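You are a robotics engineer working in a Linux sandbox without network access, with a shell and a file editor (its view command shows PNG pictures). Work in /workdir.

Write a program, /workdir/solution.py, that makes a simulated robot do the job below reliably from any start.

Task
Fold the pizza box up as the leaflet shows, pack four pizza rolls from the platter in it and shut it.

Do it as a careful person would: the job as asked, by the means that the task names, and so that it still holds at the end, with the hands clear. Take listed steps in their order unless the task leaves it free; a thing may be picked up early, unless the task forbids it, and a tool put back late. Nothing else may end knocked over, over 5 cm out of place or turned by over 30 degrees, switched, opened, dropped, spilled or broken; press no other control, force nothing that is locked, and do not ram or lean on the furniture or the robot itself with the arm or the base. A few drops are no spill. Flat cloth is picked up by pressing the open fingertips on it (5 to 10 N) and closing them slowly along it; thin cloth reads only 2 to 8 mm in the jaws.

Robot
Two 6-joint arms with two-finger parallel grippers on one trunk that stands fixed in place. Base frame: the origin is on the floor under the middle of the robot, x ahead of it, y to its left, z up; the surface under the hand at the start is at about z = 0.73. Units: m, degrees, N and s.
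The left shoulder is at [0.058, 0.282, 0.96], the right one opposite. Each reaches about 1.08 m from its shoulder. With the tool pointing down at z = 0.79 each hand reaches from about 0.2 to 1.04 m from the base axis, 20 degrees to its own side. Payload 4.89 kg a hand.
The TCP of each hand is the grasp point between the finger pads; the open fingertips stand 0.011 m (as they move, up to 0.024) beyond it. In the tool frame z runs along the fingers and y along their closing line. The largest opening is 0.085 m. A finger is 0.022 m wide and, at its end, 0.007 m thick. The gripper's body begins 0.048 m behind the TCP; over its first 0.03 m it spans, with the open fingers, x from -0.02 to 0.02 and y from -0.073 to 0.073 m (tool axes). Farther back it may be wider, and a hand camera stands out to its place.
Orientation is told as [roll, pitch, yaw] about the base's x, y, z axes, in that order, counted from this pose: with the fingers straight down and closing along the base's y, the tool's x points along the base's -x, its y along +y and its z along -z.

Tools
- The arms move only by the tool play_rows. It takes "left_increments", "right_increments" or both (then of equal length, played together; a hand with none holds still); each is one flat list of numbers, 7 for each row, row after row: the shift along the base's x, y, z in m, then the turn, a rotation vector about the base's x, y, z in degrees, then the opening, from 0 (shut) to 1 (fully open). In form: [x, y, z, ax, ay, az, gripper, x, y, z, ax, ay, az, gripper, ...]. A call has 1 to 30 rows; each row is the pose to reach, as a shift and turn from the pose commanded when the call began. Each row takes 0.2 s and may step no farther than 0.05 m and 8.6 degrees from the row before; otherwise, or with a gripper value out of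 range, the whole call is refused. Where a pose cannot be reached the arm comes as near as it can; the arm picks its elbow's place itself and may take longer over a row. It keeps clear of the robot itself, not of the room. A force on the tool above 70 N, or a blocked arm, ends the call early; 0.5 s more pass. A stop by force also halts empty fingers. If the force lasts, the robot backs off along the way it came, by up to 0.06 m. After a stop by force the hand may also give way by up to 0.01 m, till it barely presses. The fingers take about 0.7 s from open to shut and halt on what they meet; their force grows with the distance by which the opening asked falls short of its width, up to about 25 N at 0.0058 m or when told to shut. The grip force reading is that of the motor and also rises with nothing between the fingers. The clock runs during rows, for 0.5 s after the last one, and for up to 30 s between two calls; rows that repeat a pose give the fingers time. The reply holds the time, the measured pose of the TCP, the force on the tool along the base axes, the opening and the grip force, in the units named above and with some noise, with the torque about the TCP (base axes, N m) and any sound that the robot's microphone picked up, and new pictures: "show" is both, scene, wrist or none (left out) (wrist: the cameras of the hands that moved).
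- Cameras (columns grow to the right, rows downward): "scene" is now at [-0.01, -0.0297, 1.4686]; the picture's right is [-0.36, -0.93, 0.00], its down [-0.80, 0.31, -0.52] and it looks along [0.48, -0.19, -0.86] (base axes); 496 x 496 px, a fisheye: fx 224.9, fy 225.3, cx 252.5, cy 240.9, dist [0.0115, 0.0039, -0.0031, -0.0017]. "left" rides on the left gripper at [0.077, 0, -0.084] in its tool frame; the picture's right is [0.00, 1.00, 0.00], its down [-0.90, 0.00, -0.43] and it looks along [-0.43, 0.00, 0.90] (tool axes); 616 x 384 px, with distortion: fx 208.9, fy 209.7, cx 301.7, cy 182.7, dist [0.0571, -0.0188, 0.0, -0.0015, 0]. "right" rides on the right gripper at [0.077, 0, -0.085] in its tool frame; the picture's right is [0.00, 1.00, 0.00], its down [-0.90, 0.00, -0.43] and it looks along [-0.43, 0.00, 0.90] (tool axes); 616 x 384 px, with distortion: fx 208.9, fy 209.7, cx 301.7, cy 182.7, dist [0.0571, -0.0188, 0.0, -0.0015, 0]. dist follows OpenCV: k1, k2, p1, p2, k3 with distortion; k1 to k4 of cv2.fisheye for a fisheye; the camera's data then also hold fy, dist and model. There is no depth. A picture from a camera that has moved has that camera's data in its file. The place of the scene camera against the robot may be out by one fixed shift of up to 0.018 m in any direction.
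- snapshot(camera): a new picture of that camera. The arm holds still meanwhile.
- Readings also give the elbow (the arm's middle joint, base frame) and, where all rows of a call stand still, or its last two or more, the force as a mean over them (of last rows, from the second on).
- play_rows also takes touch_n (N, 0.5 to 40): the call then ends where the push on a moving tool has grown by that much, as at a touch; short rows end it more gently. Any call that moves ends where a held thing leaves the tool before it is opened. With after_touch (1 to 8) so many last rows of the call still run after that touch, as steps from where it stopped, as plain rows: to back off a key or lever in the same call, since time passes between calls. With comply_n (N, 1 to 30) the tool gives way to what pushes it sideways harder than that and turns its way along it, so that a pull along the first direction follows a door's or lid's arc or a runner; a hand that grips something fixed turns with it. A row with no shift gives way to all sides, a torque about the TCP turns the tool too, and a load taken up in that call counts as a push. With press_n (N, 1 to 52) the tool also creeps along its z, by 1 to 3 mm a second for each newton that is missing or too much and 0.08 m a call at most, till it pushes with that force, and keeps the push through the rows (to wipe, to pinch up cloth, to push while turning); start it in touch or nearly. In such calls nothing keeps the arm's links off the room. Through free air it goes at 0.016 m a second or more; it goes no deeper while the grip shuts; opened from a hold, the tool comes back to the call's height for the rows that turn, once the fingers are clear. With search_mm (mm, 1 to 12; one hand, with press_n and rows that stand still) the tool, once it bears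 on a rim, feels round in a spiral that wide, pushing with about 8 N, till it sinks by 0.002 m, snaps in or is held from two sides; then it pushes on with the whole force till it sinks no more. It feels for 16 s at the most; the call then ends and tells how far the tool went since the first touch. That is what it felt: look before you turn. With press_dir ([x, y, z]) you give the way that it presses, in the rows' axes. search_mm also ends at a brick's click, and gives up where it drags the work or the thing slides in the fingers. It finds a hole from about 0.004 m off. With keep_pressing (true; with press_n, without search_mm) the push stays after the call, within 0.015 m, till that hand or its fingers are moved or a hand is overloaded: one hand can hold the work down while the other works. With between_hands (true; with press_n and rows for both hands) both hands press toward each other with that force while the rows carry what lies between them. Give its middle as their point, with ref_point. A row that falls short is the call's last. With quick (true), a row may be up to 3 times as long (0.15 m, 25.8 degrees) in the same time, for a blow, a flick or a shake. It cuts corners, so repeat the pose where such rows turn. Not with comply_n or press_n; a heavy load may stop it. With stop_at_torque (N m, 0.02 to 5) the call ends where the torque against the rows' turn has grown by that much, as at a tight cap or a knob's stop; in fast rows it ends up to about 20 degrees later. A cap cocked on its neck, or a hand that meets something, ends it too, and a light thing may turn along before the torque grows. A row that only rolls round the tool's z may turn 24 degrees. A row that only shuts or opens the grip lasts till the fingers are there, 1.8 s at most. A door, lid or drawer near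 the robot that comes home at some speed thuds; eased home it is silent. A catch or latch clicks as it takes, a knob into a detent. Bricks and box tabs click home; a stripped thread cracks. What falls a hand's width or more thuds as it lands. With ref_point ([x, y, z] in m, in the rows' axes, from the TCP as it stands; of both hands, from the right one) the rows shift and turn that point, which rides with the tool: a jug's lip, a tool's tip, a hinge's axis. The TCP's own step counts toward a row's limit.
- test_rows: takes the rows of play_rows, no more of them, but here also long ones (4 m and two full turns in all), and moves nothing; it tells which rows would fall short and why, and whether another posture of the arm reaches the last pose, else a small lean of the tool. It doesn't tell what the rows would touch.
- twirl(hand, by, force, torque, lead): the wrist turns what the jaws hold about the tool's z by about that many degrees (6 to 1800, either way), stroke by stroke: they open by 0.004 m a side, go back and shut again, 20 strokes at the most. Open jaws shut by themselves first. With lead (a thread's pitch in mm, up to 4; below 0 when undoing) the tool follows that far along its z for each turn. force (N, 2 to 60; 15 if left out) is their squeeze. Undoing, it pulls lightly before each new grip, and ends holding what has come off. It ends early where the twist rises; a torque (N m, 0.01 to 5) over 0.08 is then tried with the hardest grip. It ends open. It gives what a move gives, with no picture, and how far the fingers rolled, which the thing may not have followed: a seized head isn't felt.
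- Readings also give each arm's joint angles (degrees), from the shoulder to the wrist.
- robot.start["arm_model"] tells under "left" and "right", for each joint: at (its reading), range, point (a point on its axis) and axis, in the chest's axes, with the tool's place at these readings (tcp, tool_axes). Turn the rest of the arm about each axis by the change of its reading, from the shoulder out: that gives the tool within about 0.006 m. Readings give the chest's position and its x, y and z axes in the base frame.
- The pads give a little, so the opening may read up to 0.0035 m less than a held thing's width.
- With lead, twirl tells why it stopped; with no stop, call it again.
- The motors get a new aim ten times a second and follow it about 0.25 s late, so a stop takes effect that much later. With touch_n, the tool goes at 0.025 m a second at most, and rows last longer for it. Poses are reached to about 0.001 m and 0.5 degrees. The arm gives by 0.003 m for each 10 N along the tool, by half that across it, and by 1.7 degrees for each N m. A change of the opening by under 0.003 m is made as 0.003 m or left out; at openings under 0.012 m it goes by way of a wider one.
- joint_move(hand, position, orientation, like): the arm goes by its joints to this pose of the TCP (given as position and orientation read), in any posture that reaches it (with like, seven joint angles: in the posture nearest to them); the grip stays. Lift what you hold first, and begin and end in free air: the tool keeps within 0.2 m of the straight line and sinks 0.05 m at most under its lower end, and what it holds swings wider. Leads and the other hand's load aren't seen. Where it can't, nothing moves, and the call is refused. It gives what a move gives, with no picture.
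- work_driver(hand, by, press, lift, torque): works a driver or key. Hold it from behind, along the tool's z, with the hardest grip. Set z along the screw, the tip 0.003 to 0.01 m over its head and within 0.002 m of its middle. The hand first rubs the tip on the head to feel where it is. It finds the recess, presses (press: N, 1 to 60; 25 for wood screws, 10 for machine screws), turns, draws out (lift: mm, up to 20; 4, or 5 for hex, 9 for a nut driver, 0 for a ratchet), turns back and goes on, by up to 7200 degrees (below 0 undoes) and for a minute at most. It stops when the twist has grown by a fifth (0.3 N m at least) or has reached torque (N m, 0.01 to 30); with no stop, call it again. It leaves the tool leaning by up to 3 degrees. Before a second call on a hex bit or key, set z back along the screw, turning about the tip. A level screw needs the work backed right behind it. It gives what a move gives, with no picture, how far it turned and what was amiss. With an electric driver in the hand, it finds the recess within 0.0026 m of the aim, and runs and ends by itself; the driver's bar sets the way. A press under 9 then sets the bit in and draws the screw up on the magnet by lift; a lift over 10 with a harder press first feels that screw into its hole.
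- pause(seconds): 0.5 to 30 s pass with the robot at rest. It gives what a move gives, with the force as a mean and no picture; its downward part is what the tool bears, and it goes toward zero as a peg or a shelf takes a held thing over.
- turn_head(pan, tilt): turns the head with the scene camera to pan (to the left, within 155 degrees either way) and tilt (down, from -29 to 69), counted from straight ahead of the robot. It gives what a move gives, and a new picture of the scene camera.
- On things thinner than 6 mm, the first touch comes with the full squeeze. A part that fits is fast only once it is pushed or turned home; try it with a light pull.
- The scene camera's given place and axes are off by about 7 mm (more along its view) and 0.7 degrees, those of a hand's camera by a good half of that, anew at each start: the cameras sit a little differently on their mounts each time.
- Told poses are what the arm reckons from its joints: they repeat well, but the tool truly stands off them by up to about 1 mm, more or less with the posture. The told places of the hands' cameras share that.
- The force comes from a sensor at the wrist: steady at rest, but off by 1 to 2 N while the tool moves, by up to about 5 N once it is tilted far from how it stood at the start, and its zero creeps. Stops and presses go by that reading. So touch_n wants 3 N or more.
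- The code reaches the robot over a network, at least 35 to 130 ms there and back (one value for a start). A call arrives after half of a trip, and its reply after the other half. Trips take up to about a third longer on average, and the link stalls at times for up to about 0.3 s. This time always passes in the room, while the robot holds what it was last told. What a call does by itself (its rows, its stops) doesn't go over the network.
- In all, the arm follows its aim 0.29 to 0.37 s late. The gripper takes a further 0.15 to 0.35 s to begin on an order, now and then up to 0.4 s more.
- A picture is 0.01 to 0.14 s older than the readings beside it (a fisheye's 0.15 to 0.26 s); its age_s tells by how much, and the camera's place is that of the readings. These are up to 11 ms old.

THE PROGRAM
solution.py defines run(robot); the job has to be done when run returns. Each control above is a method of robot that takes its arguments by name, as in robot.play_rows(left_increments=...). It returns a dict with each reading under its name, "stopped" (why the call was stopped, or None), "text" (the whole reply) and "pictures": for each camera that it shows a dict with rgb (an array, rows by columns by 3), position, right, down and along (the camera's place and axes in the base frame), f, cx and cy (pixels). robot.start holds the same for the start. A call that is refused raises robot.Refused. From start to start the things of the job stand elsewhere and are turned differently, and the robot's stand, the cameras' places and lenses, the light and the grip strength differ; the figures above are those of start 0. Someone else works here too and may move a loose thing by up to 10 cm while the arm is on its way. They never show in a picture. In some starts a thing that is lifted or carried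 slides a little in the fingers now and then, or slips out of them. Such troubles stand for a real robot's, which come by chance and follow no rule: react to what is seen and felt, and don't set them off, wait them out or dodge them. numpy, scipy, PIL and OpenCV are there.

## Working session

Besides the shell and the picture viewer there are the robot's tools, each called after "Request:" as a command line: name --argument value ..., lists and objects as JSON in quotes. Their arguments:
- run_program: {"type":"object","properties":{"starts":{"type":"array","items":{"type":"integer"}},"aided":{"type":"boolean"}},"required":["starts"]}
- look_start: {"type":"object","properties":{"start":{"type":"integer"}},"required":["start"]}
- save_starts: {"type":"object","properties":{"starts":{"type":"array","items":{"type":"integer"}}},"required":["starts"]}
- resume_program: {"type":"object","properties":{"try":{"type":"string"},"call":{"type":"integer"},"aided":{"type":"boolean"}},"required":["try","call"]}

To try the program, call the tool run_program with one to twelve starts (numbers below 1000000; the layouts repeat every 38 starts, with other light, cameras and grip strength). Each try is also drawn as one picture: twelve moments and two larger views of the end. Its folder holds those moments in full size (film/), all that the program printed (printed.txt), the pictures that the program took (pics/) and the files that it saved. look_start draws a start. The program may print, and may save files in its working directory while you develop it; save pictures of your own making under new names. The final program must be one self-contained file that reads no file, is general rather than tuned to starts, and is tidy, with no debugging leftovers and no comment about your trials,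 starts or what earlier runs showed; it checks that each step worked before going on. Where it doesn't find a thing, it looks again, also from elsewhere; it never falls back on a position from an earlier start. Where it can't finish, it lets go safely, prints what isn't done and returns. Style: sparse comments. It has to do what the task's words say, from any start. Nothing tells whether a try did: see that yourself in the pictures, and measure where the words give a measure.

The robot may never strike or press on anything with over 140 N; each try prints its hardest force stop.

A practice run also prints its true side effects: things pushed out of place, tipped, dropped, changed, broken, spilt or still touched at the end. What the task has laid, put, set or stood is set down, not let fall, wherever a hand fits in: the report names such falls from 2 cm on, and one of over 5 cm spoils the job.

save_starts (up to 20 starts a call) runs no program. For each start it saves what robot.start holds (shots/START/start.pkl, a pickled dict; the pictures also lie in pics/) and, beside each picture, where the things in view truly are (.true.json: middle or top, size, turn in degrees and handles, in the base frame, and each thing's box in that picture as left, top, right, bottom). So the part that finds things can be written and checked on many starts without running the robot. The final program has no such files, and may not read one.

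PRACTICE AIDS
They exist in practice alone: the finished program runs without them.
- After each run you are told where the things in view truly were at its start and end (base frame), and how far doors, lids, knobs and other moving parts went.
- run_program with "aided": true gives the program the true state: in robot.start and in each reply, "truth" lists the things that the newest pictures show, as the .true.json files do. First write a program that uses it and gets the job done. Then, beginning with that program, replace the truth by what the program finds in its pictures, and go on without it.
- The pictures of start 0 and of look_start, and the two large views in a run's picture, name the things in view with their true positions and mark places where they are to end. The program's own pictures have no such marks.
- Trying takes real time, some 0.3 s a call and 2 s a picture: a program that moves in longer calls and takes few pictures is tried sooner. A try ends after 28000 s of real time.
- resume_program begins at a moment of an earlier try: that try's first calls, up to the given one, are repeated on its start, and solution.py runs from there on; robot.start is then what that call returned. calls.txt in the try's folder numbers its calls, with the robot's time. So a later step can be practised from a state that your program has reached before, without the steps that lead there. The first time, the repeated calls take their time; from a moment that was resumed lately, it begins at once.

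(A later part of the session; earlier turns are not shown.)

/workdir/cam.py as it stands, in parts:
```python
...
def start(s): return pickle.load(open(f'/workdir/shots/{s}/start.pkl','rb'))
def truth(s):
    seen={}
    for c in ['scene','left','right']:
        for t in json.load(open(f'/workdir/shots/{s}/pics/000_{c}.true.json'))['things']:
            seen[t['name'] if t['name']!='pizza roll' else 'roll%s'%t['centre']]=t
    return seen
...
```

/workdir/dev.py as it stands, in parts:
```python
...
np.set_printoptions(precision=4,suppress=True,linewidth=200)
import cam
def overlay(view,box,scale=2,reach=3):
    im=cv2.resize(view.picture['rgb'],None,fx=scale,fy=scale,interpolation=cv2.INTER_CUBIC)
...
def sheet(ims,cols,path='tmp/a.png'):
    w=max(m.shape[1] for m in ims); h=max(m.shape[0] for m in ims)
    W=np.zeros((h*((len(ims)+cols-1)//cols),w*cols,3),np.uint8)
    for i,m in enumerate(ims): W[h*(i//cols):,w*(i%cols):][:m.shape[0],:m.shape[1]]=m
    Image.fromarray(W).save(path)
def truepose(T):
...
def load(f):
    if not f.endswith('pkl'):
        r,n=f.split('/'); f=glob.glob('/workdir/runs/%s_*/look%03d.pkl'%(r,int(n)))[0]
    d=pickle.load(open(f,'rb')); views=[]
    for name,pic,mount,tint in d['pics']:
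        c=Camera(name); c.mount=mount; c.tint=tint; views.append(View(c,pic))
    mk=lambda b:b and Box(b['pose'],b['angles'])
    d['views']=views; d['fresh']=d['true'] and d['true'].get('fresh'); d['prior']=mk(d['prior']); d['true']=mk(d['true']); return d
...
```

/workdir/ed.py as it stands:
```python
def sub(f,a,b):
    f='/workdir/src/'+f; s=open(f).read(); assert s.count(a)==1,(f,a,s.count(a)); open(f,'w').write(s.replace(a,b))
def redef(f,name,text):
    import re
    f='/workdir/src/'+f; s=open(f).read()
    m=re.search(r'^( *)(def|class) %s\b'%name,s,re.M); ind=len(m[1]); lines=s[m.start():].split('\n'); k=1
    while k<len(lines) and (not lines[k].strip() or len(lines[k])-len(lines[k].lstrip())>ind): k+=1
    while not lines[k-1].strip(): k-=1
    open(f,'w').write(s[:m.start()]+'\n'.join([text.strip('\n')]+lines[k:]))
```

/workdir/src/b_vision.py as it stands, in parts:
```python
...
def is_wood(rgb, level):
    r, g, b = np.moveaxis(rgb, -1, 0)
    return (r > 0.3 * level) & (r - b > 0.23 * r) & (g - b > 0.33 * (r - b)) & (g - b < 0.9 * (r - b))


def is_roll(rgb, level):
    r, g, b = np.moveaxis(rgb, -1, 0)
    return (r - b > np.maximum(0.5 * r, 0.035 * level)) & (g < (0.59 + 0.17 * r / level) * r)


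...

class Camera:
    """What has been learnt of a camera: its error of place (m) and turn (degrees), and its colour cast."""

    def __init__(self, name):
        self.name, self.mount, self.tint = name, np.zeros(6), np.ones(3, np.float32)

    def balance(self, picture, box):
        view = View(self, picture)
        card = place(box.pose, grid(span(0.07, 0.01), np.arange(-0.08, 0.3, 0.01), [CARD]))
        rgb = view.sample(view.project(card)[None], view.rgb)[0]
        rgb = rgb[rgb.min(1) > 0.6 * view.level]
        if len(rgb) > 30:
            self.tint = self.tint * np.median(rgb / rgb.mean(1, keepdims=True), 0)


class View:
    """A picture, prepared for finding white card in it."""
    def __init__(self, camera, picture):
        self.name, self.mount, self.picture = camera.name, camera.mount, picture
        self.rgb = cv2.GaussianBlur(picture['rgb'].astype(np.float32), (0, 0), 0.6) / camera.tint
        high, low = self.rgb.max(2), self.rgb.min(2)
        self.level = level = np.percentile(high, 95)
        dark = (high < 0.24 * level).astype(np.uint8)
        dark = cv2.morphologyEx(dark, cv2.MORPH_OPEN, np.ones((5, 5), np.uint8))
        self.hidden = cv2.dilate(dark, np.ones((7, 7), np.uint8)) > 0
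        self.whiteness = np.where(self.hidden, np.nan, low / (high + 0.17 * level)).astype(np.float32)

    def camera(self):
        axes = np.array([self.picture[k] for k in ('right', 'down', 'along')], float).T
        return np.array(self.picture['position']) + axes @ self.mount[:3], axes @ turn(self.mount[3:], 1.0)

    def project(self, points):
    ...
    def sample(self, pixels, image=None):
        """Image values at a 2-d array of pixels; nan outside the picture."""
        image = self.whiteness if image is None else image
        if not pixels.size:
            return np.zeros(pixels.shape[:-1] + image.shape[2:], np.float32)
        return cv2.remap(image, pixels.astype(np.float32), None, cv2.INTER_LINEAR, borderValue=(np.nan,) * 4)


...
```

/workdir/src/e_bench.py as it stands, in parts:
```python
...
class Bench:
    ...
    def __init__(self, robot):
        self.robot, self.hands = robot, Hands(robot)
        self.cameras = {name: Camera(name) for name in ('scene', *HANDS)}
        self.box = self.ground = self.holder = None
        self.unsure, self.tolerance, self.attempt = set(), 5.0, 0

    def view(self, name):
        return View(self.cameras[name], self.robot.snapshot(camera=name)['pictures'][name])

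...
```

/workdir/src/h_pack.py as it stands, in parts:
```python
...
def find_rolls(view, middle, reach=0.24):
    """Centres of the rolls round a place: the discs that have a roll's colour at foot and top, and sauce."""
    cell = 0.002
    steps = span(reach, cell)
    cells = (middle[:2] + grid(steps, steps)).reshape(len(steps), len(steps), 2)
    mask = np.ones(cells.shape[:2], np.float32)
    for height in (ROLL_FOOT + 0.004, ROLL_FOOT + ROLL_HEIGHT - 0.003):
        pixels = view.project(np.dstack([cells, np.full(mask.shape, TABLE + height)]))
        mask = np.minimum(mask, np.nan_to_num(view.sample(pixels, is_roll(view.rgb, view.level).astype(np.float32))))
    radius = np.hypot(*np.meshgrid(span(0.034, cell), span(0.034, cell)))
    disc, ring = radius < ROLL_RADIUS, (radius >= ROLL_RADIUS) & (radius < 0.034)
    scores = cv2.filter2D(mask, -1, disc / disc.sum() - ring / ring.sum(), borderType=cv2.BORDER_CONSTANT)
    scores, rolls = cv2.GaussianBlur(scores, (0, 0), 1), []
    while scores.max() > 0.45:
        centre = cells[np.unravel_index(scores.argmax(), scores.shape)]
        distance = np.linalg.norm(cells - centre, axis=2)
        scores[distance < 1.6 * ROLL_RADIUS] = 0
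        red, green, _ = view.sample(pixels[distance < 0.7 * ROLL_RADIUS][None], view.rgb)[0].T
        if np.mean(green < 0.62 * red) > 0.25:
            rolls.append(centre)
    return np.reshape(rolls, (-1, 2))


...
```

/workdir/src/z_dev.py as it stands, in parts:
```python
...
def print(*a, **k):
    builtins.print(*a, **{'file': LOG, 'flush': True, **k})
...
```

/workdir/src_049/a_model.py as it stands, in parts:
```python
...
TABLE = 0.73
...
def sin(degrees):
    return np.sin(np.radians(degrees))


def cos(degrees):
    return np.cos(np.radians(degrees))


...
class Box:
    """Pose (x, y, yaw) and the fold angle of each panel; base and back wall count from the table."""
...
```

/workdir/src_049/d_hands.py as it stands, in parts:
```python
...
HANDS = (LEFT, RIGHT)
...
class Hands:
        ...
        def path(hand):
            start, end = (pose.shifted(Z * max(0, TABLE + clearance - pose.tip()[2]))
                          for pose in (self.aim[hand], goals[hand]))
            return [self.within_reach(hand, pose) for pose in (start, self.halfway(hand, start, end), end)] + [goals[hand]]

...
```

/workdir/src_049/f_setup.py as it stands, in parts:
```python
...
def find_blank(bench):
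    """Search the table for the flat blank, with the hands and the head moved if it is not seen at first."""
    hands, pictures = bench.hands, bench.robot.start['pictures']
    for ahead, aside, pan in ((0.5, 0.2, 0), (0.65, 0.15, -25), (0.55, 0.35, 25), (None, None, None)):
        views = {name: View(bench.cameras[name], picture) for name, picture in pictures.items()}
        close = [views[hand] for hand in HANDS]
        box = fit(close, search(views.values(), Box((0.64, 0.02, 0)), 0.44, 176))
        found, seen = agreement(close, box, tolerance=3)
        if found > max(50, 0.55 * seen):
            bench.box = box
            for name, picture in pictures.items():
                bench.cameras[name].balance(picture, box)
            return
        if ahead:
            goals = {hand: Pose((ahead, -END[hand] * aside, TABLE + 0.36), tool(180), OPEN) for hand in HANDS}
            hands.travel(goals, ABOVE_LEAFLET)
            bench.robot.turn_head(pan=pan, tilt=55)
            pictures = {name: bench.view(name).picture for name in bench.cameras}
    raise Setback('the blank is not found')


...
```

View /workdir/tmp/a.png

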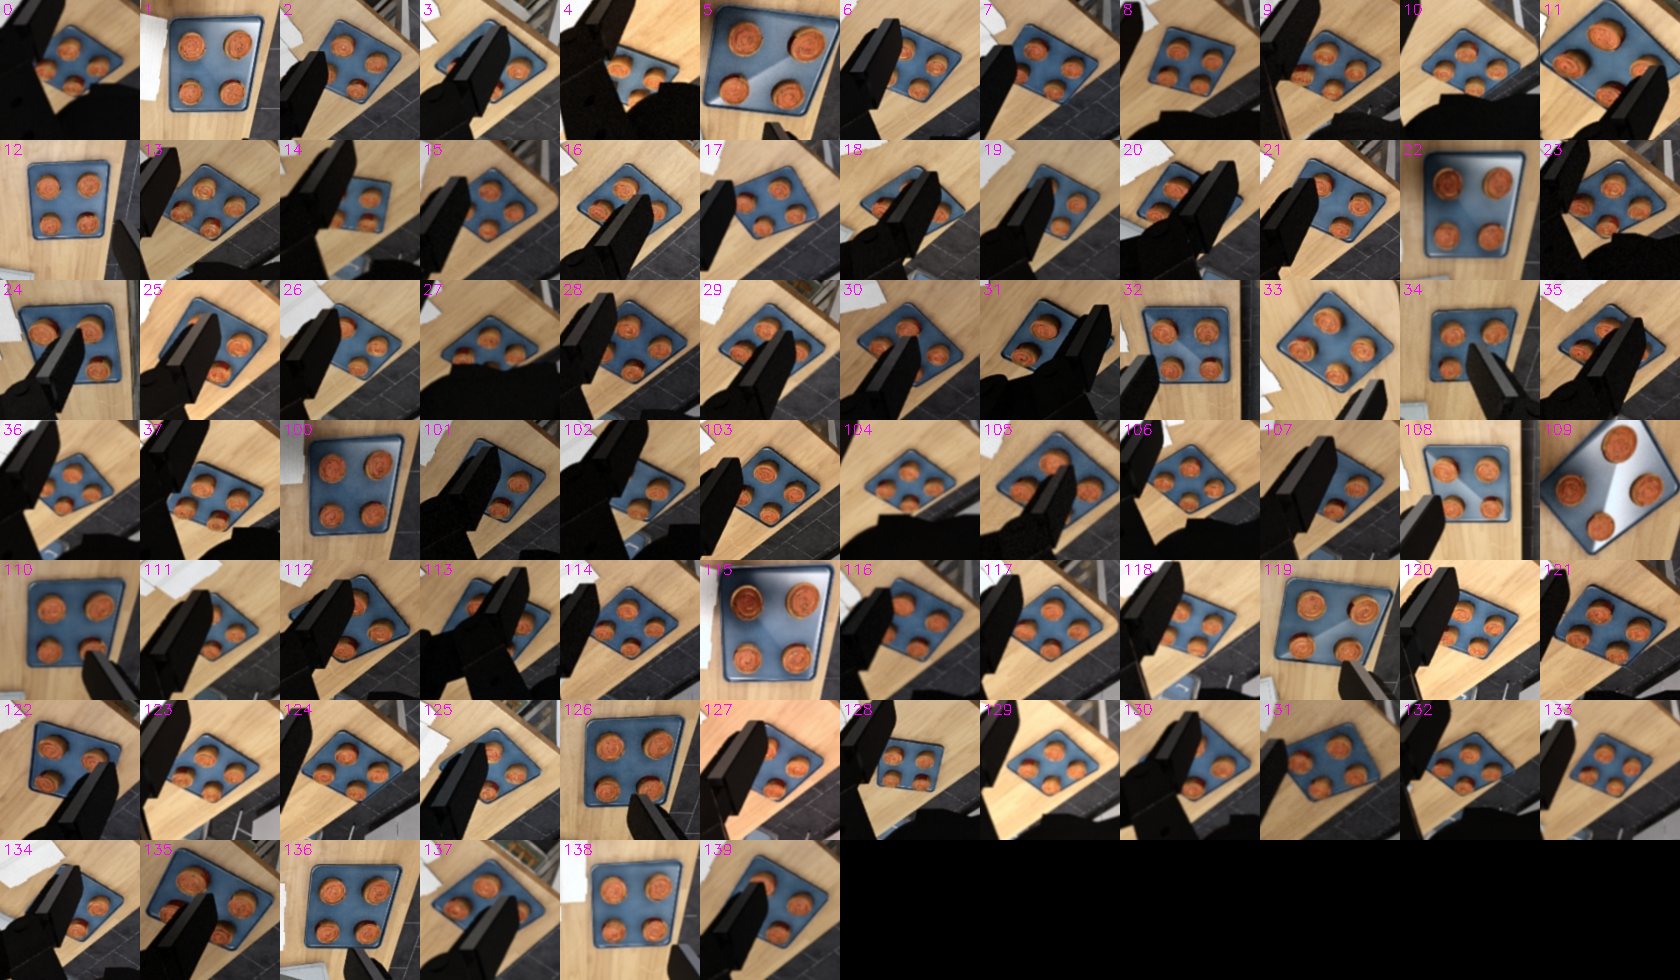

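```bash
cd /workdir && cat > t8.py <<'E'
from dev import *
import os
def data():
    for s in sorted(int(x) for x in os.listdir('shots')):
        st=cam.start(s); T=cam.truth(s); rolls=np.array([x['centre'][:2] for k,x in T.items() if k.startswith('roll')]); box=Box(truepose(T))
        c=Camera('left'); c.balance(st['pictures']['left'],box); yield str(s),View(c,st['pictures']['left']),rolls,rolls.mean(0),'start'
    for dn in sorted(glob.glob('runs/0[45]*')):
        fs=sorted(glob.glob(dn+'/roll*.pkl'))[:16]
        for f in fs:
            d=load(f); yield f[5:],d['views'][0],d['rolls'],d['middle'],d['who']
if __name__=='__main__':
  for name,v,rolls,mid,who in data():
    if who=='start' and int(name) not in (4,25,127,129,15,101,33,120,31): continue
    if who!='start' and not (name[-7:-4] in('222','238') or '65/' in name): continue
    w=is_wood(v.rgb,v.level); W=np.median(v.rgb[w]/v.rgb[w][:,:1],0)
    def st(r0,r1,h):
        a=np.arange(0,360,10); P=np.array([[*(c+r*np.array([cos(x),sin(x)])),TABLE+h] for c in rolls for r in (r0,r1) for x in a])
        rgb=v.sample(v.project(P)[None],v.rgb)[0]; rgb=rgb[(rgb[:,0]-rgb[:,2])>.15*v.level]
        if len(rgb)<20: return ''
        q=rgb/rgb[:,:1]/W; return 'G%s B%s'%(np.percentile(q[:,1],[10,50,90]).round(2),np.percentile(q[:,2],[10,50,90]).round(2))
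    q=v.rgb[w]/v.rgb[w][:,:1]/W
    print(name[-18:],who[:5],'%.2f'%w.mean(),W[1:].round(2),'wood G',np.percentile(q[:,1],[5,95]).round(2),'B',np.percentile(q[:,2],[5,95]).round(2),'| sauce',st(.006,.014,.026),'| crust',st(.0235,.0255,.022))
E
OMP_NUM_THREADS=1 python3 t8.py | cut -c1-190
```

```text
4 start 0.16 [0.81 0.58] wood G [0.79 1.09] B [0.59 1.28] | sauce G[0.69 0.74 0.9 ] B[0.55 0.61 0.89] | crust G[0.76 0.84 0.96] B[0.59 0.68 1.02]
15 start 0.13 [0.81 0.59] wood G [0.85 1.05] B [0.72 1.18] | sauce G[0.63 0.67 0.76] B[0.52 0.58 0.7 ] | crust G[0.73 0.79 0.89] B[0.58 0.72 1.02]
25 start 0.12 [0.8  0.58] wood G [0.87 1.06] B [0.73 1.2 ] | sauce G[0.63 0.68 0.77] B[0.5  0.58 0.63] | crust G[0.69 0.83 0.95] B[0.54 0.73 1.1 ]
31 start 0.12 [0.81 0.58] wood G [0.92 1.04] B [0.79 1.12] | sauce G[0.59 0.65 0.8 ] B[0.46 0.52 0.7 ] | crust G[0.63 0.73 0.9 ] B[0.45 0.56 0.89]
33 start 0.14 [0.84 0.62] wood G [0.91 1.04] B [0.84 1.15] | sauce G[0.65 0.7  0.82] B[0.54 0.61 0.79] | crust G[0.7  0.77 0.92] B[0.58 0.67 1.  ]
101 start 0.11 [0.82 0.59] wood G [0.82 1.05] B [0.63 1.16] | sauce G[0.64 0.7  0.86] B[0.48 0.58 0.83] | crust G[0.67 0.72 1.02] B[0.55 0.64 1.08]
120 start 0.16 [0.83 0.61] wood G [0.87 1.07] B [0.75 1.15] | sauce G[0.66 0.7  0.81] B[0.54 0.6  0.71] | crust G[0.77 0.84 0.97] B[0.61 0.73 1.09]
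127 start 0.17 [0.76 0.57] wood G [0.9  1.09] B [0.79 1.22] | sauce G[0.65 0.7  0.88] B[0.49 0.57 0.86] | crust G[0.73 0.84 1.  ] B[0.58 0.74 1.11]
129 start 0.14 [0.82 0.6 ] wood G [0.83 1.1 ] B [0.68 1.2 ] | sauce G[0.69 0.75 0.87] B[0.58 0.64 0.9 ] | crust G[0.73 0.83 1.  ] B[0.62 0.75 1.14]
start2/roll238.pkl free_ 0.24 [0.84 0.63] wood G [0.9  1.04] B [0.8  1.12] | sauce G[0.46 0.57 0.69] B[0.36 0.46 0.53] | crust G[0.66 0.81 1.01] B[0.44 0.63 1.14]
tart22/roll238.pkl take_ 0.47 [0.8  0.56] wood G [0.87 1.04] B [0.75 1.12] | sauce G[0.53 0.66 0.77] B[0.39 0.59 0.68] | crust G[0.62 0.82 1.  ] B[0.53 0.7  1.2 ]
tart42/roll222.pkl look_ 0.34 [0.81 0.57] wood G [0.86 1.04] B [0.69 1.14] | sauce G[0.57 0.64 0.7 ] B[0.46 0.53 0.6 ] | crust G[0.7  0.79 0.96] B[0.44 0.63 1.13]
tart42/roll238.pkl free_ 0.28 [0.79 0.55] wood G [0.92 1.05] B [0.84 1.14] | sauce G[0.44 0.51 0.6 ] B[0.32 0.42 0.49] | crust G[0.76 0.82 1.09] B[0.55 0.63 1.37]
tart65/roll220.pkl free_ 0.22 [0.92 0.7 ] wood G [0.93 1.04] B [0.84 1.09] | sauce  | crust 
tart65/roll222.pkl look_ 0.33 [0.93 0.7 ] wood G [0.88 1.03] B [0.77 1.07] | sauce G[0.58 0.67 0.73] B[0.49 0.58 0.63] | crust G[0.74 0.86 0.92] B[0.6  0.71 0.95]
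tart65/roll224.pkl take_ 0.46 [0.93 0.7 ] wood G [0.88 1.03] B [0.76 1.08] | sauce G[0.51 0.66 0.75] B[0.4  0.56 0.66] | crust G[0.75 0.87 0.93] B[0.6  0.72 0.93]
tart65/roll238.pkl free_ 0.22 [0.92 0.69] wood G [0.92 1.04] B [0.83 1.09] | sauce G[0.46 0.54 0.65] B[0.37 0.45 0.54] | crust G[0.73 0.81 0.86] B[0.51 0.63 0.74]
tart65/roll240.pkl look_ 0.33 [0.93 0.71] wood G [0.9  1.03] B [0.79 1.07] | sauce G[0.62 0.69 0.75] B[0.55 0.59 0.63] | crust G[0.75 0.87 0.93] B[0.61 0.74 0.95]
tart65/roll242.pkl look_ 0.24 [0.92 0.7 ] wood G [0.9  1.03] B [0.82 1.08] | sauce G[0.61 0.7  0.75] B[0.51 0.61 0.67] | crust G[0.77 0.86 0.95] B[0.6  0.74 1.02]
tart65/roll244.pkl look_ 0.23 [0.92 0.69] wood G [0.87 1.04] B [0.74 1.1 ] | sauce G[0.62 0.68 0.74] B[0.52 0.59 0.65] | crust G[0.72 0.82 0.94] B[0.58 0.68 0.99]
tart65/roll246.pkl take_ 0.37 [0.93 0.71] wood G [0.83 1.02] B [0.66 1.06] | sauce G[0.59 0.68 0.77] B[0.51 0.56 0.63] | crust G[0.66 0.86 0.94] B[0.49 0.7  0.88]
tart65/roll249.pkl free_ 0.22 [0.92 0.7 ] wood G [0.92 1.04] B [0.82 1.09] | sauce G[0.46 0.55 0.66] B[0.38 0.48 0.55] | crust G[0.77 0.81 0.86] B[0.54 0.63 0.7 ]
tart65/roll251.pkl look_ 0.33 [0.93 0.7 ] wood G [0.89 1.03] B [0.79 1.07] | sauce G[0.61 0.67 0.74] B[0.53 0.58 0.64] | crust G[0.73 0.86 0.93] B[0.59 0.73 0.92]
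tart65/roll253.pkl take_ 0.34 [0.93 0.71] wood G [0.86 1.03] B [0.73 1.06] | sauce G[0.6  0.68 0.75] B[0.52 0.57 0.64] | crust G[0.79 0.85 0.91] B[0.59 0.72 0.87]
tart65/roll256.pkl free_ 0.22 [0.92 0.7 ] wood G [0.92 1.04] B [0.83 1.09] | sauce G[0.46 0.55 0.63] B[0.38 0.47 0.54] | crust G[0.71 0.82 0.86] B[0.48 0.63 0.79]
tart65/roll258.pkl look_ 0.33 [0.93 0.7 ] wood G [0.89 1.03] B [0.79 1.07] | sauce G[0.61 0.68 0.74] B[0.53 0.58 0.63] | crust G[0.76 0.87 0.93] B[0.59 0.73 0.95]
tart65/roll260.pkl look_ 0.24 [0.93 0.7 ] wood G [0.91 1.03] B [0.83 1.09] | sauce G[0.62 0.69 0.74] B[0.5  0.61 0.66] | crust G[0.76 0.86 0.93] B[0.58 0.73 0.98]
tart65/roll262.pkl look_ 0.23 [0.92 0.69] wood G [0.87 1.04] B [0.74 1.1 ] | sauce G[0.61 0.69 0.74] B[0.53 0.6  0.66] | crust G[0.71 0.83 0.94] B[0.58 0.69 1.01]
tart65/roll264.pkl look_ 0.28 [0.92 0.69] wood G [0.88 1.04] B [0.75 1.1 ] | sauce G[0.63 0.68 0.76] B[0.55 0.59 0.66] | crust G[0.71 0.85 0.95] B[0.58 0.72 1.01]
```

```bash
cd /workdir && cat > t9.py <<'E'
from dev import *
import os
def grey(rgb):
    rgb=rgb[::3,::3].reshape(-1,3); rgb=rgb[(rgb.max(1)<245)&(rgb.min(1)>35)]; t=np.ones(3)
    for tol in (.3,.2,.12):
        q=rgb/t; m=np.ptp(q,axis=1)<tol*q.max(1)
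        t=np.median(rgb[m]/rgb[m].mean(1,keepdims=True),0)
    return t
R={k:[] for k in ('card','grey','none')}; N=[]
for s in sorted(int(x) for x in os.listdir('shots')):
    st=cam.start(s); T=cam.truth(s); box=Box(truepose(T))
    for n in ('left','right','scene'):
        p=st['pictures'][n]; c=Camera(n); raw=View(c,p); c.balance(p,box); g=grey(raw.rgb)
        rgb=raw.rgb.reshape(-1,3); q=rgb/g; w=is_wood(q,raw.level)&(rgb.max(1)<245)
        W=np.median(rgb[w]/rgb[w][:,:1],0)
        for k,t in (('card',c.tint),('grey',g),('none',np.ones(3))): x=W/t; R[k].append(x/x[0])
        N.append((s,n,round(float(raw.level))))
for k,v in R.items():
    v=np.array(v); h=(v[:,1]-v[:,2])/(1-v[:,2]); print(k,'g',np.percentile(v[:,1],[0,5,50,95,100]).round(2),'b',np.percentile(v[:,2],[0,5,50,95,100]).round(2),'hue',np.percentile(h,[0,5,50,95,100]).round(2))
    print('   ',[N[i] for i in np.argsort(-abs(h-np.median(h)))[:6]])
E
OMP_NUM_THREADS=1 python3 t9.py
```

```text
card g [0.74 0.78 0.81 0.84 0.85] b [0.52 0.55 0.59 0.63 0.65] hue [0.43 0.52 0.55 0.57 0.6 ]
    [(127, 'left', 255), (118, 'scene', 253), (37, 'scene', 238), (109, 'scene', 240), (4, 'right', 255), (3, 'left', 251)]
grey g [0.78 0.79 0.83 0.86 0.87] b [0.53 0.55 0.59 0.64 0.66] hue [0.51 0.53 0.57 0.61 0.65]
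    [(118, 'left', 255), (4, 'right', 255), (33, 'left', 230), (30, 'right', 238), (18, 'left', 236), (123, 'left', 253)]
none g [0.71 0.76 0.8  0.85 0.9 ] b [0.46 0.5  0.55 0.62 0.68] hue [0.45 0.49 0.54 0.6  0.67]
    [(118, 'left', 255), (128, 'right', 230), (128, 'scene', 233), (127, 'left', 255), (8, 'left', 230), (129, 'scene', 216)]
```

```bash
cd /workdir && cat ed.py && cat ev2.py && ls runs/053_start65/pics | head -5 && cat cam.py | head -30
```

```text
def sub(f,a,b):
    f='/workdir/src/'+f; s=open(f).read(); assert s.count(a)==1,(f,a,s.count(a)); open(f,'w').write(s.replace(a,b))
def redef(f,name,text):
    import re
    f='/workdir/src/'+f; s=open(f).read()
    m=re.search(r'^( *)(def|class) %s\b'%name,s,re.M); ind=len(m[1]); lines=s[m.start():].split('\n'); k=1
    while k<len(lines) and (not lines[k].strip() or len(lines[k])-len(lines[k].lstrip())>ind): k+=1
    while not lines[k-1].strip(): k-=1
    open(f,'w').write(s[:m.start()]+'\n'.join([text.strip('\n')]+lines[k:]))
# ev2.py RUN...: summary of track() over saved looks (2 procs); lists the poor ones
from dev import *
import sys,time,os,multiprocessing as mp
cv2.setNumThreads(1)
def one(f):
    d=load(f); t=d['true']; p=d['prior']; names=set(d['names'])
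    if d['who'] in ('survey','slide_to_workplace','slide_blank') or not t or d['k']['tolerance']>3: return None
    t=t.changed({n:p.angles[n] for n in PANELS if n not in (d['fresh'] or [])+['base']})
    t0=time.time(); g=track(d['views'],p,names,2.0,ground_of(f)); a='%s/%s %s %s'%(f.split('/')[1].replace('start',''),f[-7:-4],d['who'],','.join(SHORT[n] for n in names))
    if g is None: return a+' LOST',True,9,0,0,time.time()-t0
    e=turn(Z,t.pose[2]).T@[*(g.pose-t.pose)[:2],0]*1000; a+=' err %.1f %.1f %.1f '%(e[0],e[1],wrap(g.pose[2]-t.pose[2]))
    ae=[abs(g.angles[n]-t.angles[n]) for n in d['fresh'] or [] if n in names and n not in('top','inner')]
    fo,se=agreement(d['views'],g,tolerance=2)
    return a+'%d/%d '%(fo,se)+ang(g,t,5),np.abs(e).max()>3 or max(ae+[0])>8,np.hypot(*e[:2]),np.mean(ae) if ae else np.nan,fo/se,time.time()-t0
if __name__=='__main__':
    fs=[f for pat in sys.argv[1:] for f in sorted(glob.glob('runs/%s*/look%s.pkl'%(pat.partition('/')[0],pat.partition('/')[2] or '*')))]
    fs=[f for f in fs if not ('049_start31' in f and int(f[-7:-4])>150)]
    R=[r for r in mp.Pool(2).map(one,fs,4) if r]
    for r in R:
        if r[1] or os.environ.get('V'): print(r[0][:150])
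    A=np.array([r[1:] for r in R],float); print(len(R),'looks bad %d pos %.2f ang %.2f agree %.3f t %.2f'%(A[:,0].sum(),np.minimum(A[:,1],6).mean(),np.nanmean(A[:,2]),A[:,3].mean(),A[:,4].mean()))
000_left.json
000_left.png
000_right.json
000_right.png
000_scene.json
import numpy as np, cv2, pickle, json
def project(p, P):
    P=np.atleast_2d(P)-np.array(p['position'])
    X=np.stack([P@np.array(p['right']),P@np.array(p['down']),P@np.array(p['along'])],-1)
    d=np.array(p['dist'])
    if p['model']=='fisheye':
        r=np.hypot(X[...,0],X[...,1])+1e-12; th=np.arctan2(r,X[...,2])
        t=th*(1+d[0]*th**2+d[1]*th**4+d[2]*th**6+d[3]*th**8)
        x=X[...,0]*t/r; y=X[...,1]*t/r
    else:
        z=np.maximum(X[...,2],1e-6); a=X[...,0]/z; b=X[...,1]/z; r2=np.minimum(a*a+b*b,4.0)
        k=1+d[0]*r2+d[1]*r2**2+d[4]*r2**3
        x=a*k+2*d[2]*a*b+d[3]*(r2+2*a*a); y=b*k+d[2]*(r2+2*b*b)+2*d[3]*a*b
    return np.stack([p['cx']+p['f']*x,p['cy']+p['fy']*y],-1)
def ortho(p,c,yaw,w,h,res,z=0.733):
    a=np.radians(yaw); u=np.array([np.cos(a),np.sin(a),0]); v=np.array([-np.sin(a),np.cos(a),0])
    X,Y=np.meshgrid((np.arange(int(w/res))-int(w/res)/2)*res,-(np.arange(int(h/res))-int(h/res)/2)*res)
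    P=np.array([c[0],c[1],z])+X[...,None]*u+Y[...,None]*v
    q=project(p,P).astype(np.float32)
    return cv2.remap(p['rgb'],q[...,0],q[...,1],cv2.INTER_CUBIC)
def start(s): return pickle.load(open(f'/workdir/shots/{s}/start.pkl','rb'))
def truth(s):
    seen={}
    for c in ['scene','left','right']:
        for t in json.load(open(f'/workdir/shots/{s}/pics/000_{c}.true.json'))['things']:
            seen[t['name'] if t['name']!='pizza roll' else 'roll%s'%t['centre']]=t
    return seen
def load(path):
    from PIL import Image
    p=json.load(open(path.replace('.png','.json'))); p['rgb']=np.array(Image.open(path).convert('RGB')); return p
```

```bash
cd /workdir && export OMP_NUM_THREADS=1 && cp -r src src_053 && python3 ev2.py 053_start5 053_start6 053_start7 | tail -25 && python3 - <<'E'
from ed import *
redef('b_vision.py','Camera','''
class Camera:
    """What has been learnt of a camera: its colour cast, and its error of place (m) and turn (degrees)."""

    def __init__(self, name, picture):
        self.name, self.mount, self.tint = name, np.zeros(6), np.ones(3, np.float32)
        rgb = picture['rgb'][::3, ::3].reshape(-1, 3).astype(np.float32)
        rgb = rgb[(rgb.max(1) < 245) & (rgb.min(1) > 35)]
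        for tolerance in (0.3, 0.2, 0.12):
            greys = rgb[np.ptp(rgb / self.tint, axis=1) < tolerance * rgb.max(1)]
            if len(greys) > 100:
                self.tint = np.median(greys / greys.mean(1, keepdims=True), 0)
''')
sub('b_vision.py',"""        self.rgb = cv2.GaussianBlur(picture['rgb'].astype(np.float32), (0, 0), 0.6) / camera.tint
""","""        rgb = cv2.GaussianBlur(picture['rgb'].astype(np.float32), (0, 0), 0.6)
        self.rgb = np.minimum(rgb / camera.tint, 255 / camera.tint.max())
""")
redef('b_vision.py','is_roll','''
def like_a_roll(rgb, level):
    """1 for sauce, a half for crust and for wood, 0 for card and platter."""
    r, g, b = np.moveaxis(rgb, -1, 0)
    return (r - b > np.maximum(0.3 * r, 0.035 * level)) * np.interp(g / (r + 1), [0.66, 0.8], [1, 0.5]).astype(np.float32)
''')
sub('e_bench.py',"{name: Camera(name) for name in ('scene', *HANDS)}","{name: Camera(name, robot.start['pictures'][name]) for name in ('scene', *HANDS)}")
sub('f_setup.py',"""            for name, picture in pictures.items():
                bench.cameras[name].balance(picture, box)
""","")
sub('h_pack.py',"is_roll(view.rgb, view.level).astype(np.float32)","like_a_roll(view.rgb, view.level)")
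sub('h_pack.py',"scores.max() > 0.45","scores.max() > 0.25")
s=open('dev.py').read()
s=s.replace("c=Camera(name); c.mount=mount; c.tint=tint;","c=Camera(name,cam.load(os.path.dirname(f)+'/pics/000_%s.png'%name)); c.mount=mount;").replace("import cam\n","import cam,os\n")
open('dev.py','w').write(s)
s=open('t8.py').read().replace("c=Camera('left'); c.balance(st['pictures']['left'],box);","c=Camera('left',st['pictures']['left']);"); open('t8.py','w').write(s)
E
python3 ev2.py 053_start5 053_start6 053_start7 | tail -25
```

```text
053_61/441 look_again BW err 0.7 -3.1 -0.1 118/162 
053_72/118 raise_front FW err 0.9 4.1 -0.0 102/134 WT=47/55
053_72/153 hold FL err 0.2 -0.4 -0.0 117/149 FL=16/89
053_72/205 hold RW err -0.8 0.6 -0.4 201/223 RW=63/0
256 looks bad 4 pos 1.34 ang 2.66 agree 0.907 t 0.37
053_61/441 look_again BW err 0.7 -3.1 -0.1 118/162 
053_72/118 raise_front FW err 0.9 4.1 -0.0 103/135 WT=46/55
053_72/153 hold FL err 0.2 -0.4 -0.1 118/149 FL=16/89
053_72/205 hold RW err -0.8 0.6 -0.4 201/223 RW=63/0
256 looks bad 4 pos 1.33 ang 2.71 agree 0.916 t 0.36
```

```bash
cd /workdir && export OMP_NUM_THREADS=1 && cat > t10.py <<'E'
from t8 import *
miss=[];false=[];errs=[]
for name,v,rolls,mid,who in data():
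    if not os.path.exists('runs/'+name.split('/')[0]+'/pics/000_left.png') and who!='start': continue
    got=find_rolls(v,mid,.3)
    e=np.array([np.linalg.norm(rolls-g,axis=1).min() for g in got]); errs+=[(x,who=='start') for x in e if x<.012]
    for g,x in zip(got,e):
        if x>.006+.004*(who=='start'): false.append((name,who[:5],g.round(2),round(x,3)))
    if who in('look_for_rolls',) :
        for r in rolls:
            if np.linalg.norm(r-mid[:2])<.09 and (not len(got) or np.linalg.norm(got-r,axis=1).min()>.012): miss.append((name,r.round(2)))
errs=np.array(errs); print(len(errs),'err',errs[errs[:,1]==0,0].mean(),'start',(errs[:,1]==1).sum(),errs[errs[:,1]==1,0].mean())
print('false',len(false),*false[:40],sep='\n'); print('miss',len(miss),*[m[0] for m in miss])
E
python3 t10.py
```

```text
Traceback (most recent call last):
  File "/workdir/t10.py", line 3, in <module>
    for name,v,rolls,mid,who in data():
                                ~~~~^^
  File "/workdir/t8.py", line 10, in data
    d=load(f); yield f[5:],d['views'][0],d['rolls'],d['middle'],d['who']
  File "/workdir/dev.py", line 39, in load
    c=Camera(name,cam.load(os.path.dirname(f)+'/pics/000_%s.png'%name)); c.mount=mount; views.append(View(c,pic))
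                  ~~~~~~~~^^^^^^^^^^^^^^^^^^^^^^^^^^^^^^^^^^^^^^^^^^^^
  File "/workdir/cam.py", line 30, in load
    p=json.load(open(path.replace('.png','.json'))); p['rgb']=np.array(Image.open(path).convert('RGB')); return p
                ~~~~^^^^^^^^^^^^^^^^^^^^^^^^^^^^^^
FileNotFoundError: [Errno 2] No such file or directory: 'runs/044_start0/pics/000_left.json'
```

```bash
cd /workdir && export OMP_NUM_THREADS=1 && python3 - <<'E'
s=open('dev.py').read()
s=s.replace("c=Camera(name,cam.load(os.path.dirname(f)+'/pics/000_%s.png'%name));","p0=os.path.dirname(f)+'/pics/000_%s.png'%name; c=Camera(name,cam.load(p0) if os.path.exists(p0) else pic);")
open('dev.py','w').write(s)
E
python3 t10.py
```

```text
710 err 0.0021354705569589507 start 234 0.006120790766626997
false
90
('0', 'start', array([0.94, 0.19]), np.float64(0.01))
('2', 'start', array([0.94, 0.1 ]), np.float64(0.011))
('7', 'start', array([0.86, 0.15]), np.float64(0.011))
('7', 'start', array([0.92, 0.22]), np.float64(0.01))
('7', 'start', array([0.99, 0.17]), np.float64(0.011))
('7', 'start', array([0.93, 0.1 ]), np.float64(0.012))
('8', 'start', array([0.81, 0.09]), np.float64(0.012))
('8', 'start', array([0.93, 0.14]), np.float64(0.011))
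('11', 'start', array([0.83, 0.1 ]), np.float64(0.013))
('12', 'start', array([0.5 , 0.58]), np.float64(0.013))
('12', 'start', array([0.59, 0.58]), np.float64(0.015))
('12', 'start', array([0.59, 0.67]), np.float64(0.013))
('12', 'start', array([0.49, 0.66]), np.float64(0.014))
('14', 'start', array([0.97, 0.06]), np.float64(0.012))
('19', 'start', array([0.98, 0.1 ]), np.float64(0.014))
('19', 'start', array([0.9 , 0.15]), np.float64(0.013))
('21', 'start', array([0.87, 0.13]), np.float64(0.011))
('23', 'start', array([ 0.85, -0.02]), np.float64(0.011))
('23', 'start', array([0.87, 0.1 ]), np.float64(0.011))
('23', 'start', array([0.92, 0.03]), np.float64(0.011))
('26', 'start', array([0.94, 0.07]), np.float64(0.011))
('26', 'start', array([1.  , 0.02]), np.float64(0.011))
('27', 'start', array([0.9 , 0.12]), np.float64(0.014))
('27', 'start', array([0.96, 0.18]), np.float64(0.015))
('27', 'start', array([0.97, 0.06]), np.float64(0.012))
('33', 'start', array([0.47, 0.59]), np.float64(0.01))
('101', 'start', array([0.85, 0.18]), np.float64(0.011))
('101', 'start', array([0.93, 0.13]), np.float64(0.011))
('103', 'start', array([1.05, 0.11]), np.float64(0.013))
('103', 'start', array([0.99, 0.06]), np.float64(0.013))
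('104', 'start', array([0.94, 0.17]), np.float64(0.01))
('105', 'start', array([0.9 , 0.06]), np.float64(0.015))
('105', 'start', array([0.9 , 0.18]), np.float64(0.01))
('105', 'start', array([0.84, 0.13]), np.float64(0.011))
('106', 'start', array([0.85, 0.15]), np.float64(0.016))
('106', 'start', array([0.92, 0.2 ]), np.float64(0.02))
('106', 'start', array([0.9 , 0.08]), np.float64(0.018))
('106', 'start', array([0.97, 0.13]), np.float64(0.02))
('112', 'start', array([0.91, 0.24]), np.float64(0.012))
('116', 'start', array([0.86, 0.14]), np.float64(0.01))
miss 71 049_start18/roll310.pkl 049_start18/roll310.pkl 049_start22/roll279.pkl 049_start31/roll321.pkl 049_start31/roll321.pkl 049_start31/roll323.pkl 049_start31/roll323.pkl 049_start31/roll333.pkl 049_start31/roll333.pkl 049_start5/roll253.pkl 049_start5/roll255.pkl 049_start5/roll267.pkl 049_start5/roll269.pkl 049_start5/roll281.pkl 049_start5/roll283.pkl 053_start42/roll240.pkl 053_start42/roll258.pkl 053_start42/roll258.pkl 053_start42/roll277.pkl 053_start42/roll277.pkl 053_start42/roll295.pkl 053_start42/roll295.pkl 053_start42/roll295.pkl 053_start51/roll256.pkl 053_start51/roll274.pkl 053_start51/roll274.pkl 053_start51/roll292.pkl 053_start51/roll292.pkl 053_start51/roll292.pkl 053_start51/roll310.pkl 053_start51/roll310.pkl 053_start51/roll310.pkl 053_start51/roll310.pkl 053_start61/roll326.pkl 053_start61/roll337.pkl 053_start61/roll337.pkl 053_start61/roll355.pkl 053_start61/roll355.pkl 053_start61/roll355.pkl 053_start61/roll373.pkl 053_start61/roll373.pkl 053_start61/roll373.pkl 053_start61/roll373.pkl 053_start62/roll286.pkl 053_start62/roll307.pkl 053_start62/roll325.pkl 053_start62/roll325.pkl 053_start62/roll343.pkl 053_start62/roll343.pkl 053_start62/roll343.pkl 053_start65/roll240.pkl 053_start65/roll242.pkl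 053_start65/roll251.pkl 053_start65/roll258.pkl 053_start65/roll260.pkl 053_start69/roll381.pkl 053_start69/roll392.pkl 053_start69/roll410.pkl 053_start69/roll410.pkl 053_start69/roll429.pkl 053_start69/roll429.pkl 053_start72/roll274.pkl 053_start72/roll292.pkl 053_start72/roll292.pkl 053_start72/roll310.pkl 053_start72/roll310.pkl 053_start72/roll310.pkl 053_start72/roll325.pkl 053_start72/roll325.pkl 053_start72/roll325.pkl 053_start72/roll325.pkl
```

```bash
cd /workdir && export OMP_NUM_THREADS=1 && cat > t10.py <<'E'
from t8 import *
errs=[];seq={}
for name,v,rolls,mid,who in data():
    got=find_rolls(v,mid,.3)
    e=np.array([np.linalg.norm(rolls-g,axis=1).min() for g in got]); errs+=[(x,who=='start') for x in e if x<.012]
    for g,x in zip(got,e):
        if x>.005+.02*(who=='start'): print('false',name,who[:5],g.round(2),'%.3f'%x)
    if who!='start': seq.setdefault(name.split('/')[0],[]).append(who[0]+str(len(got)))
errs=np.array(errs); print(len(errs),'err',errs[errs[:,1]==0,0].mean(),'start',(errs[:,1]==1).sum(),errs[errs[:,1]==1,0].mean())
for k,v in seq.items(): print(k,*v)
E
python3 t10.py
```

```text
false 049_start22/roll248.pkl free_ [ 0.75 -0.2 ] 0.837
false 049_start31/roll291.pkl look_ [ 0.75 -0.05] 0.152
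false 049_start31/roll293.pkl take_ [ 0.76 -0.05] 0.145
false 049_start31/roll321.pkl look_ [ 0.76 -0.05] 0.148
false 049_start31/roll325.pkl look_ [ 0.46 -0.23] 0.173
false 049_start31/roll333.pkl look_ [ 0.75 -0.05] 0.152
false 053_start51/roll276.pkl take_ [ 0.95 -0.  ] 0.007
false 053_start61/roll326.pkl look_ [ 0.68 -0.2 ] 0.006
false 053_start61/roll337.pkl look_ [ 0.68 -0.2 ] 0.006
false 053_start61/roll355.pkl look_ [ 0.68 -0.2 ] 0.009
false 053_start61/roll373.pkl look_ [ 0.68 -0.19] 0.012
false 053_start62/roll265.pkl free_ [ 0.8  -0.22] 0.847
false 053_start62/roll265.pkl free_ [ 0.75 -0.23] 0.843
false 053_start62/roll265.pkl free_ [ 0.7  -0.22] 0.826
false 053_start62/roll284.pkl free_ [ 0.75 -0.23] 0.681
false 053_start62/roll284.pkl free_ [ 0.81 -0.22] 0.696
false 053_start62/roll284.pkl free_ [ 0.7  -0.22] 0.656
false 053_start62/roll286.pkl look_ [0.48 0.4 ] 0.011
false 053_start62/roll288.pkl take_ [0.31 0.43] 0.175
false 053_start62/roll305.pkl free_ [ 0.8  -0.22] 0.607
false 053_start62/roll305.pkl free_ [ 0.75 -0.23] 0.590
false 053_start62/roll305.pkl free_ [ 0.69 -0.22] 0.562
false 053_start62/roll307.pkl look_ [0.48 0.35] 0.045
false 053_start62/roll323.pkl free_ [ 0.81 -0.22] 0.351
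false 053_start62/roll323.pkl free_ [ 0.75 -0.23] 0.318
false 053_start62/roll323.pkl free_ [ 0.7  -0.22] 0.280
false 053_start62/roll325.pkl look_ [0.48 0.35] 0.042
false 053_start62/roll341.pkl free_ [ 0.8  -0.22] 0.346
false 053_start62/roll341.pkl free_ [ 0.7  -0.22] 0.282
false 053_start62/roll341.pkl free_ [ 0.75 -0.23] 0.316
false 053_start62/roll343.pkl look_ [0.48 0.35] 0.045
false 053_start72/roll254.pkl free_ [ 0.79 -0.22] 0.818
false 053_start72/roll272.pkl free_ [ 0.79 -0.22] 0.345
false 053_start72/roll290.pkl free_ [ 0.79 -0.23] 0.348
false 053_start72/roll308.pkl free_ [ 0.79 -0.23] 0.348
false 053_start72/roll323.pkl free_ [ 0.79 -0.23] 0.347
false 053_start72/roll341.pkl free_ [ 0.79 -0.22] 0.347
743 err 0.002137469578660958 start 234 0.006120790766626997
044_start0 f0 l4 t4 t4 f1 t3 t3 f2 t2 t2 f3 t1 f4
049_start11 f0 l4 t4 t4 f1 t3 t3 f2 t3 t3 f3 t1 f4
049_start18 f0 l4 t4 t4 f1 t3 t3 f1 t2 t2 f2 t2 t2 f2 l2 t2
049_start2 f0 l4 t4 t4 f1 t3 t3 f2 t2 t2 f3 t1 f4
049_start22 f0 l4 t4 t4 f1 l4 t4 t4 f0 l4 t4 t4 f0 l4 t4 t4
049_start31 f0 l5 t5 t4 f1 t3 t3 f2 l3 l3 l4 f2 l3 t2 t2 f2
049_start5 f0 l4 t4 t4 f0 l3 l3 l0 f0 l3 l3 l0 f0 l3 l3 l0
053_start42 f0 l4 t4 f1 l3 t2 f2 l2 t2 f2 l2 t1 f3 l1 t1 f3
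053_start51 f0 l4 t4 f0 l4 t3 f1 l4 t4 f2 l3 t2 f3 l3 t1 f4
053_start61 f0 l4 t4 f1 l4 t3 f1 l4 t2 f2 l3 t2 f3 l3 t1 f4
053_start62 f3 l4 t4 f3 l4 t1 t1 f3 l4 t3 f4 l3 t2 f5 l2 t1
053_start65 f0 l4 t4 f1 l3 l3 l4 t3 f1 l3 t3 f1 l3 l3 l4 l1
053_start69 f0 l4 t4 f1 l3 t3 f1 l3 t3 f2 l2 t2 f2 l2 t1 f3
053_start72 f1 l4 t4 f2 l3 t3 f3 l2 t2 f4 l1 t1 f4 l1 t1 f5
```

```bash
cd /workdir && export OMP_NUM_THREADS=1 && cat > t11.py <<'E'
from dev import *
import sys
ims=[]
for f in sys.argv[1:]:
    d=load('runs/%s.pkl'%f.replace('/','/roll')); v=d['views'][0]; im=np.uint8(v.rgb).copy()
    for T in find_rolls(v,d['middle'],.3):
        a=np.arange(0,360,10); p=v.project(np.c_[T[0]+.027*cos(a),T[1]+.027*sin(a),0*a+TABLE+.026]); cv2.polylines(im,[np.int32(p)],True,(0,255,0))
    ims.append(im[::-1,::-1])
sheet(ims,3)
E
python3 t11.py 053_start62/265 053_start62/288 053_start62/307 053_start61/373 049_start31/291 049_start31/325
```

```text
(no output)
```

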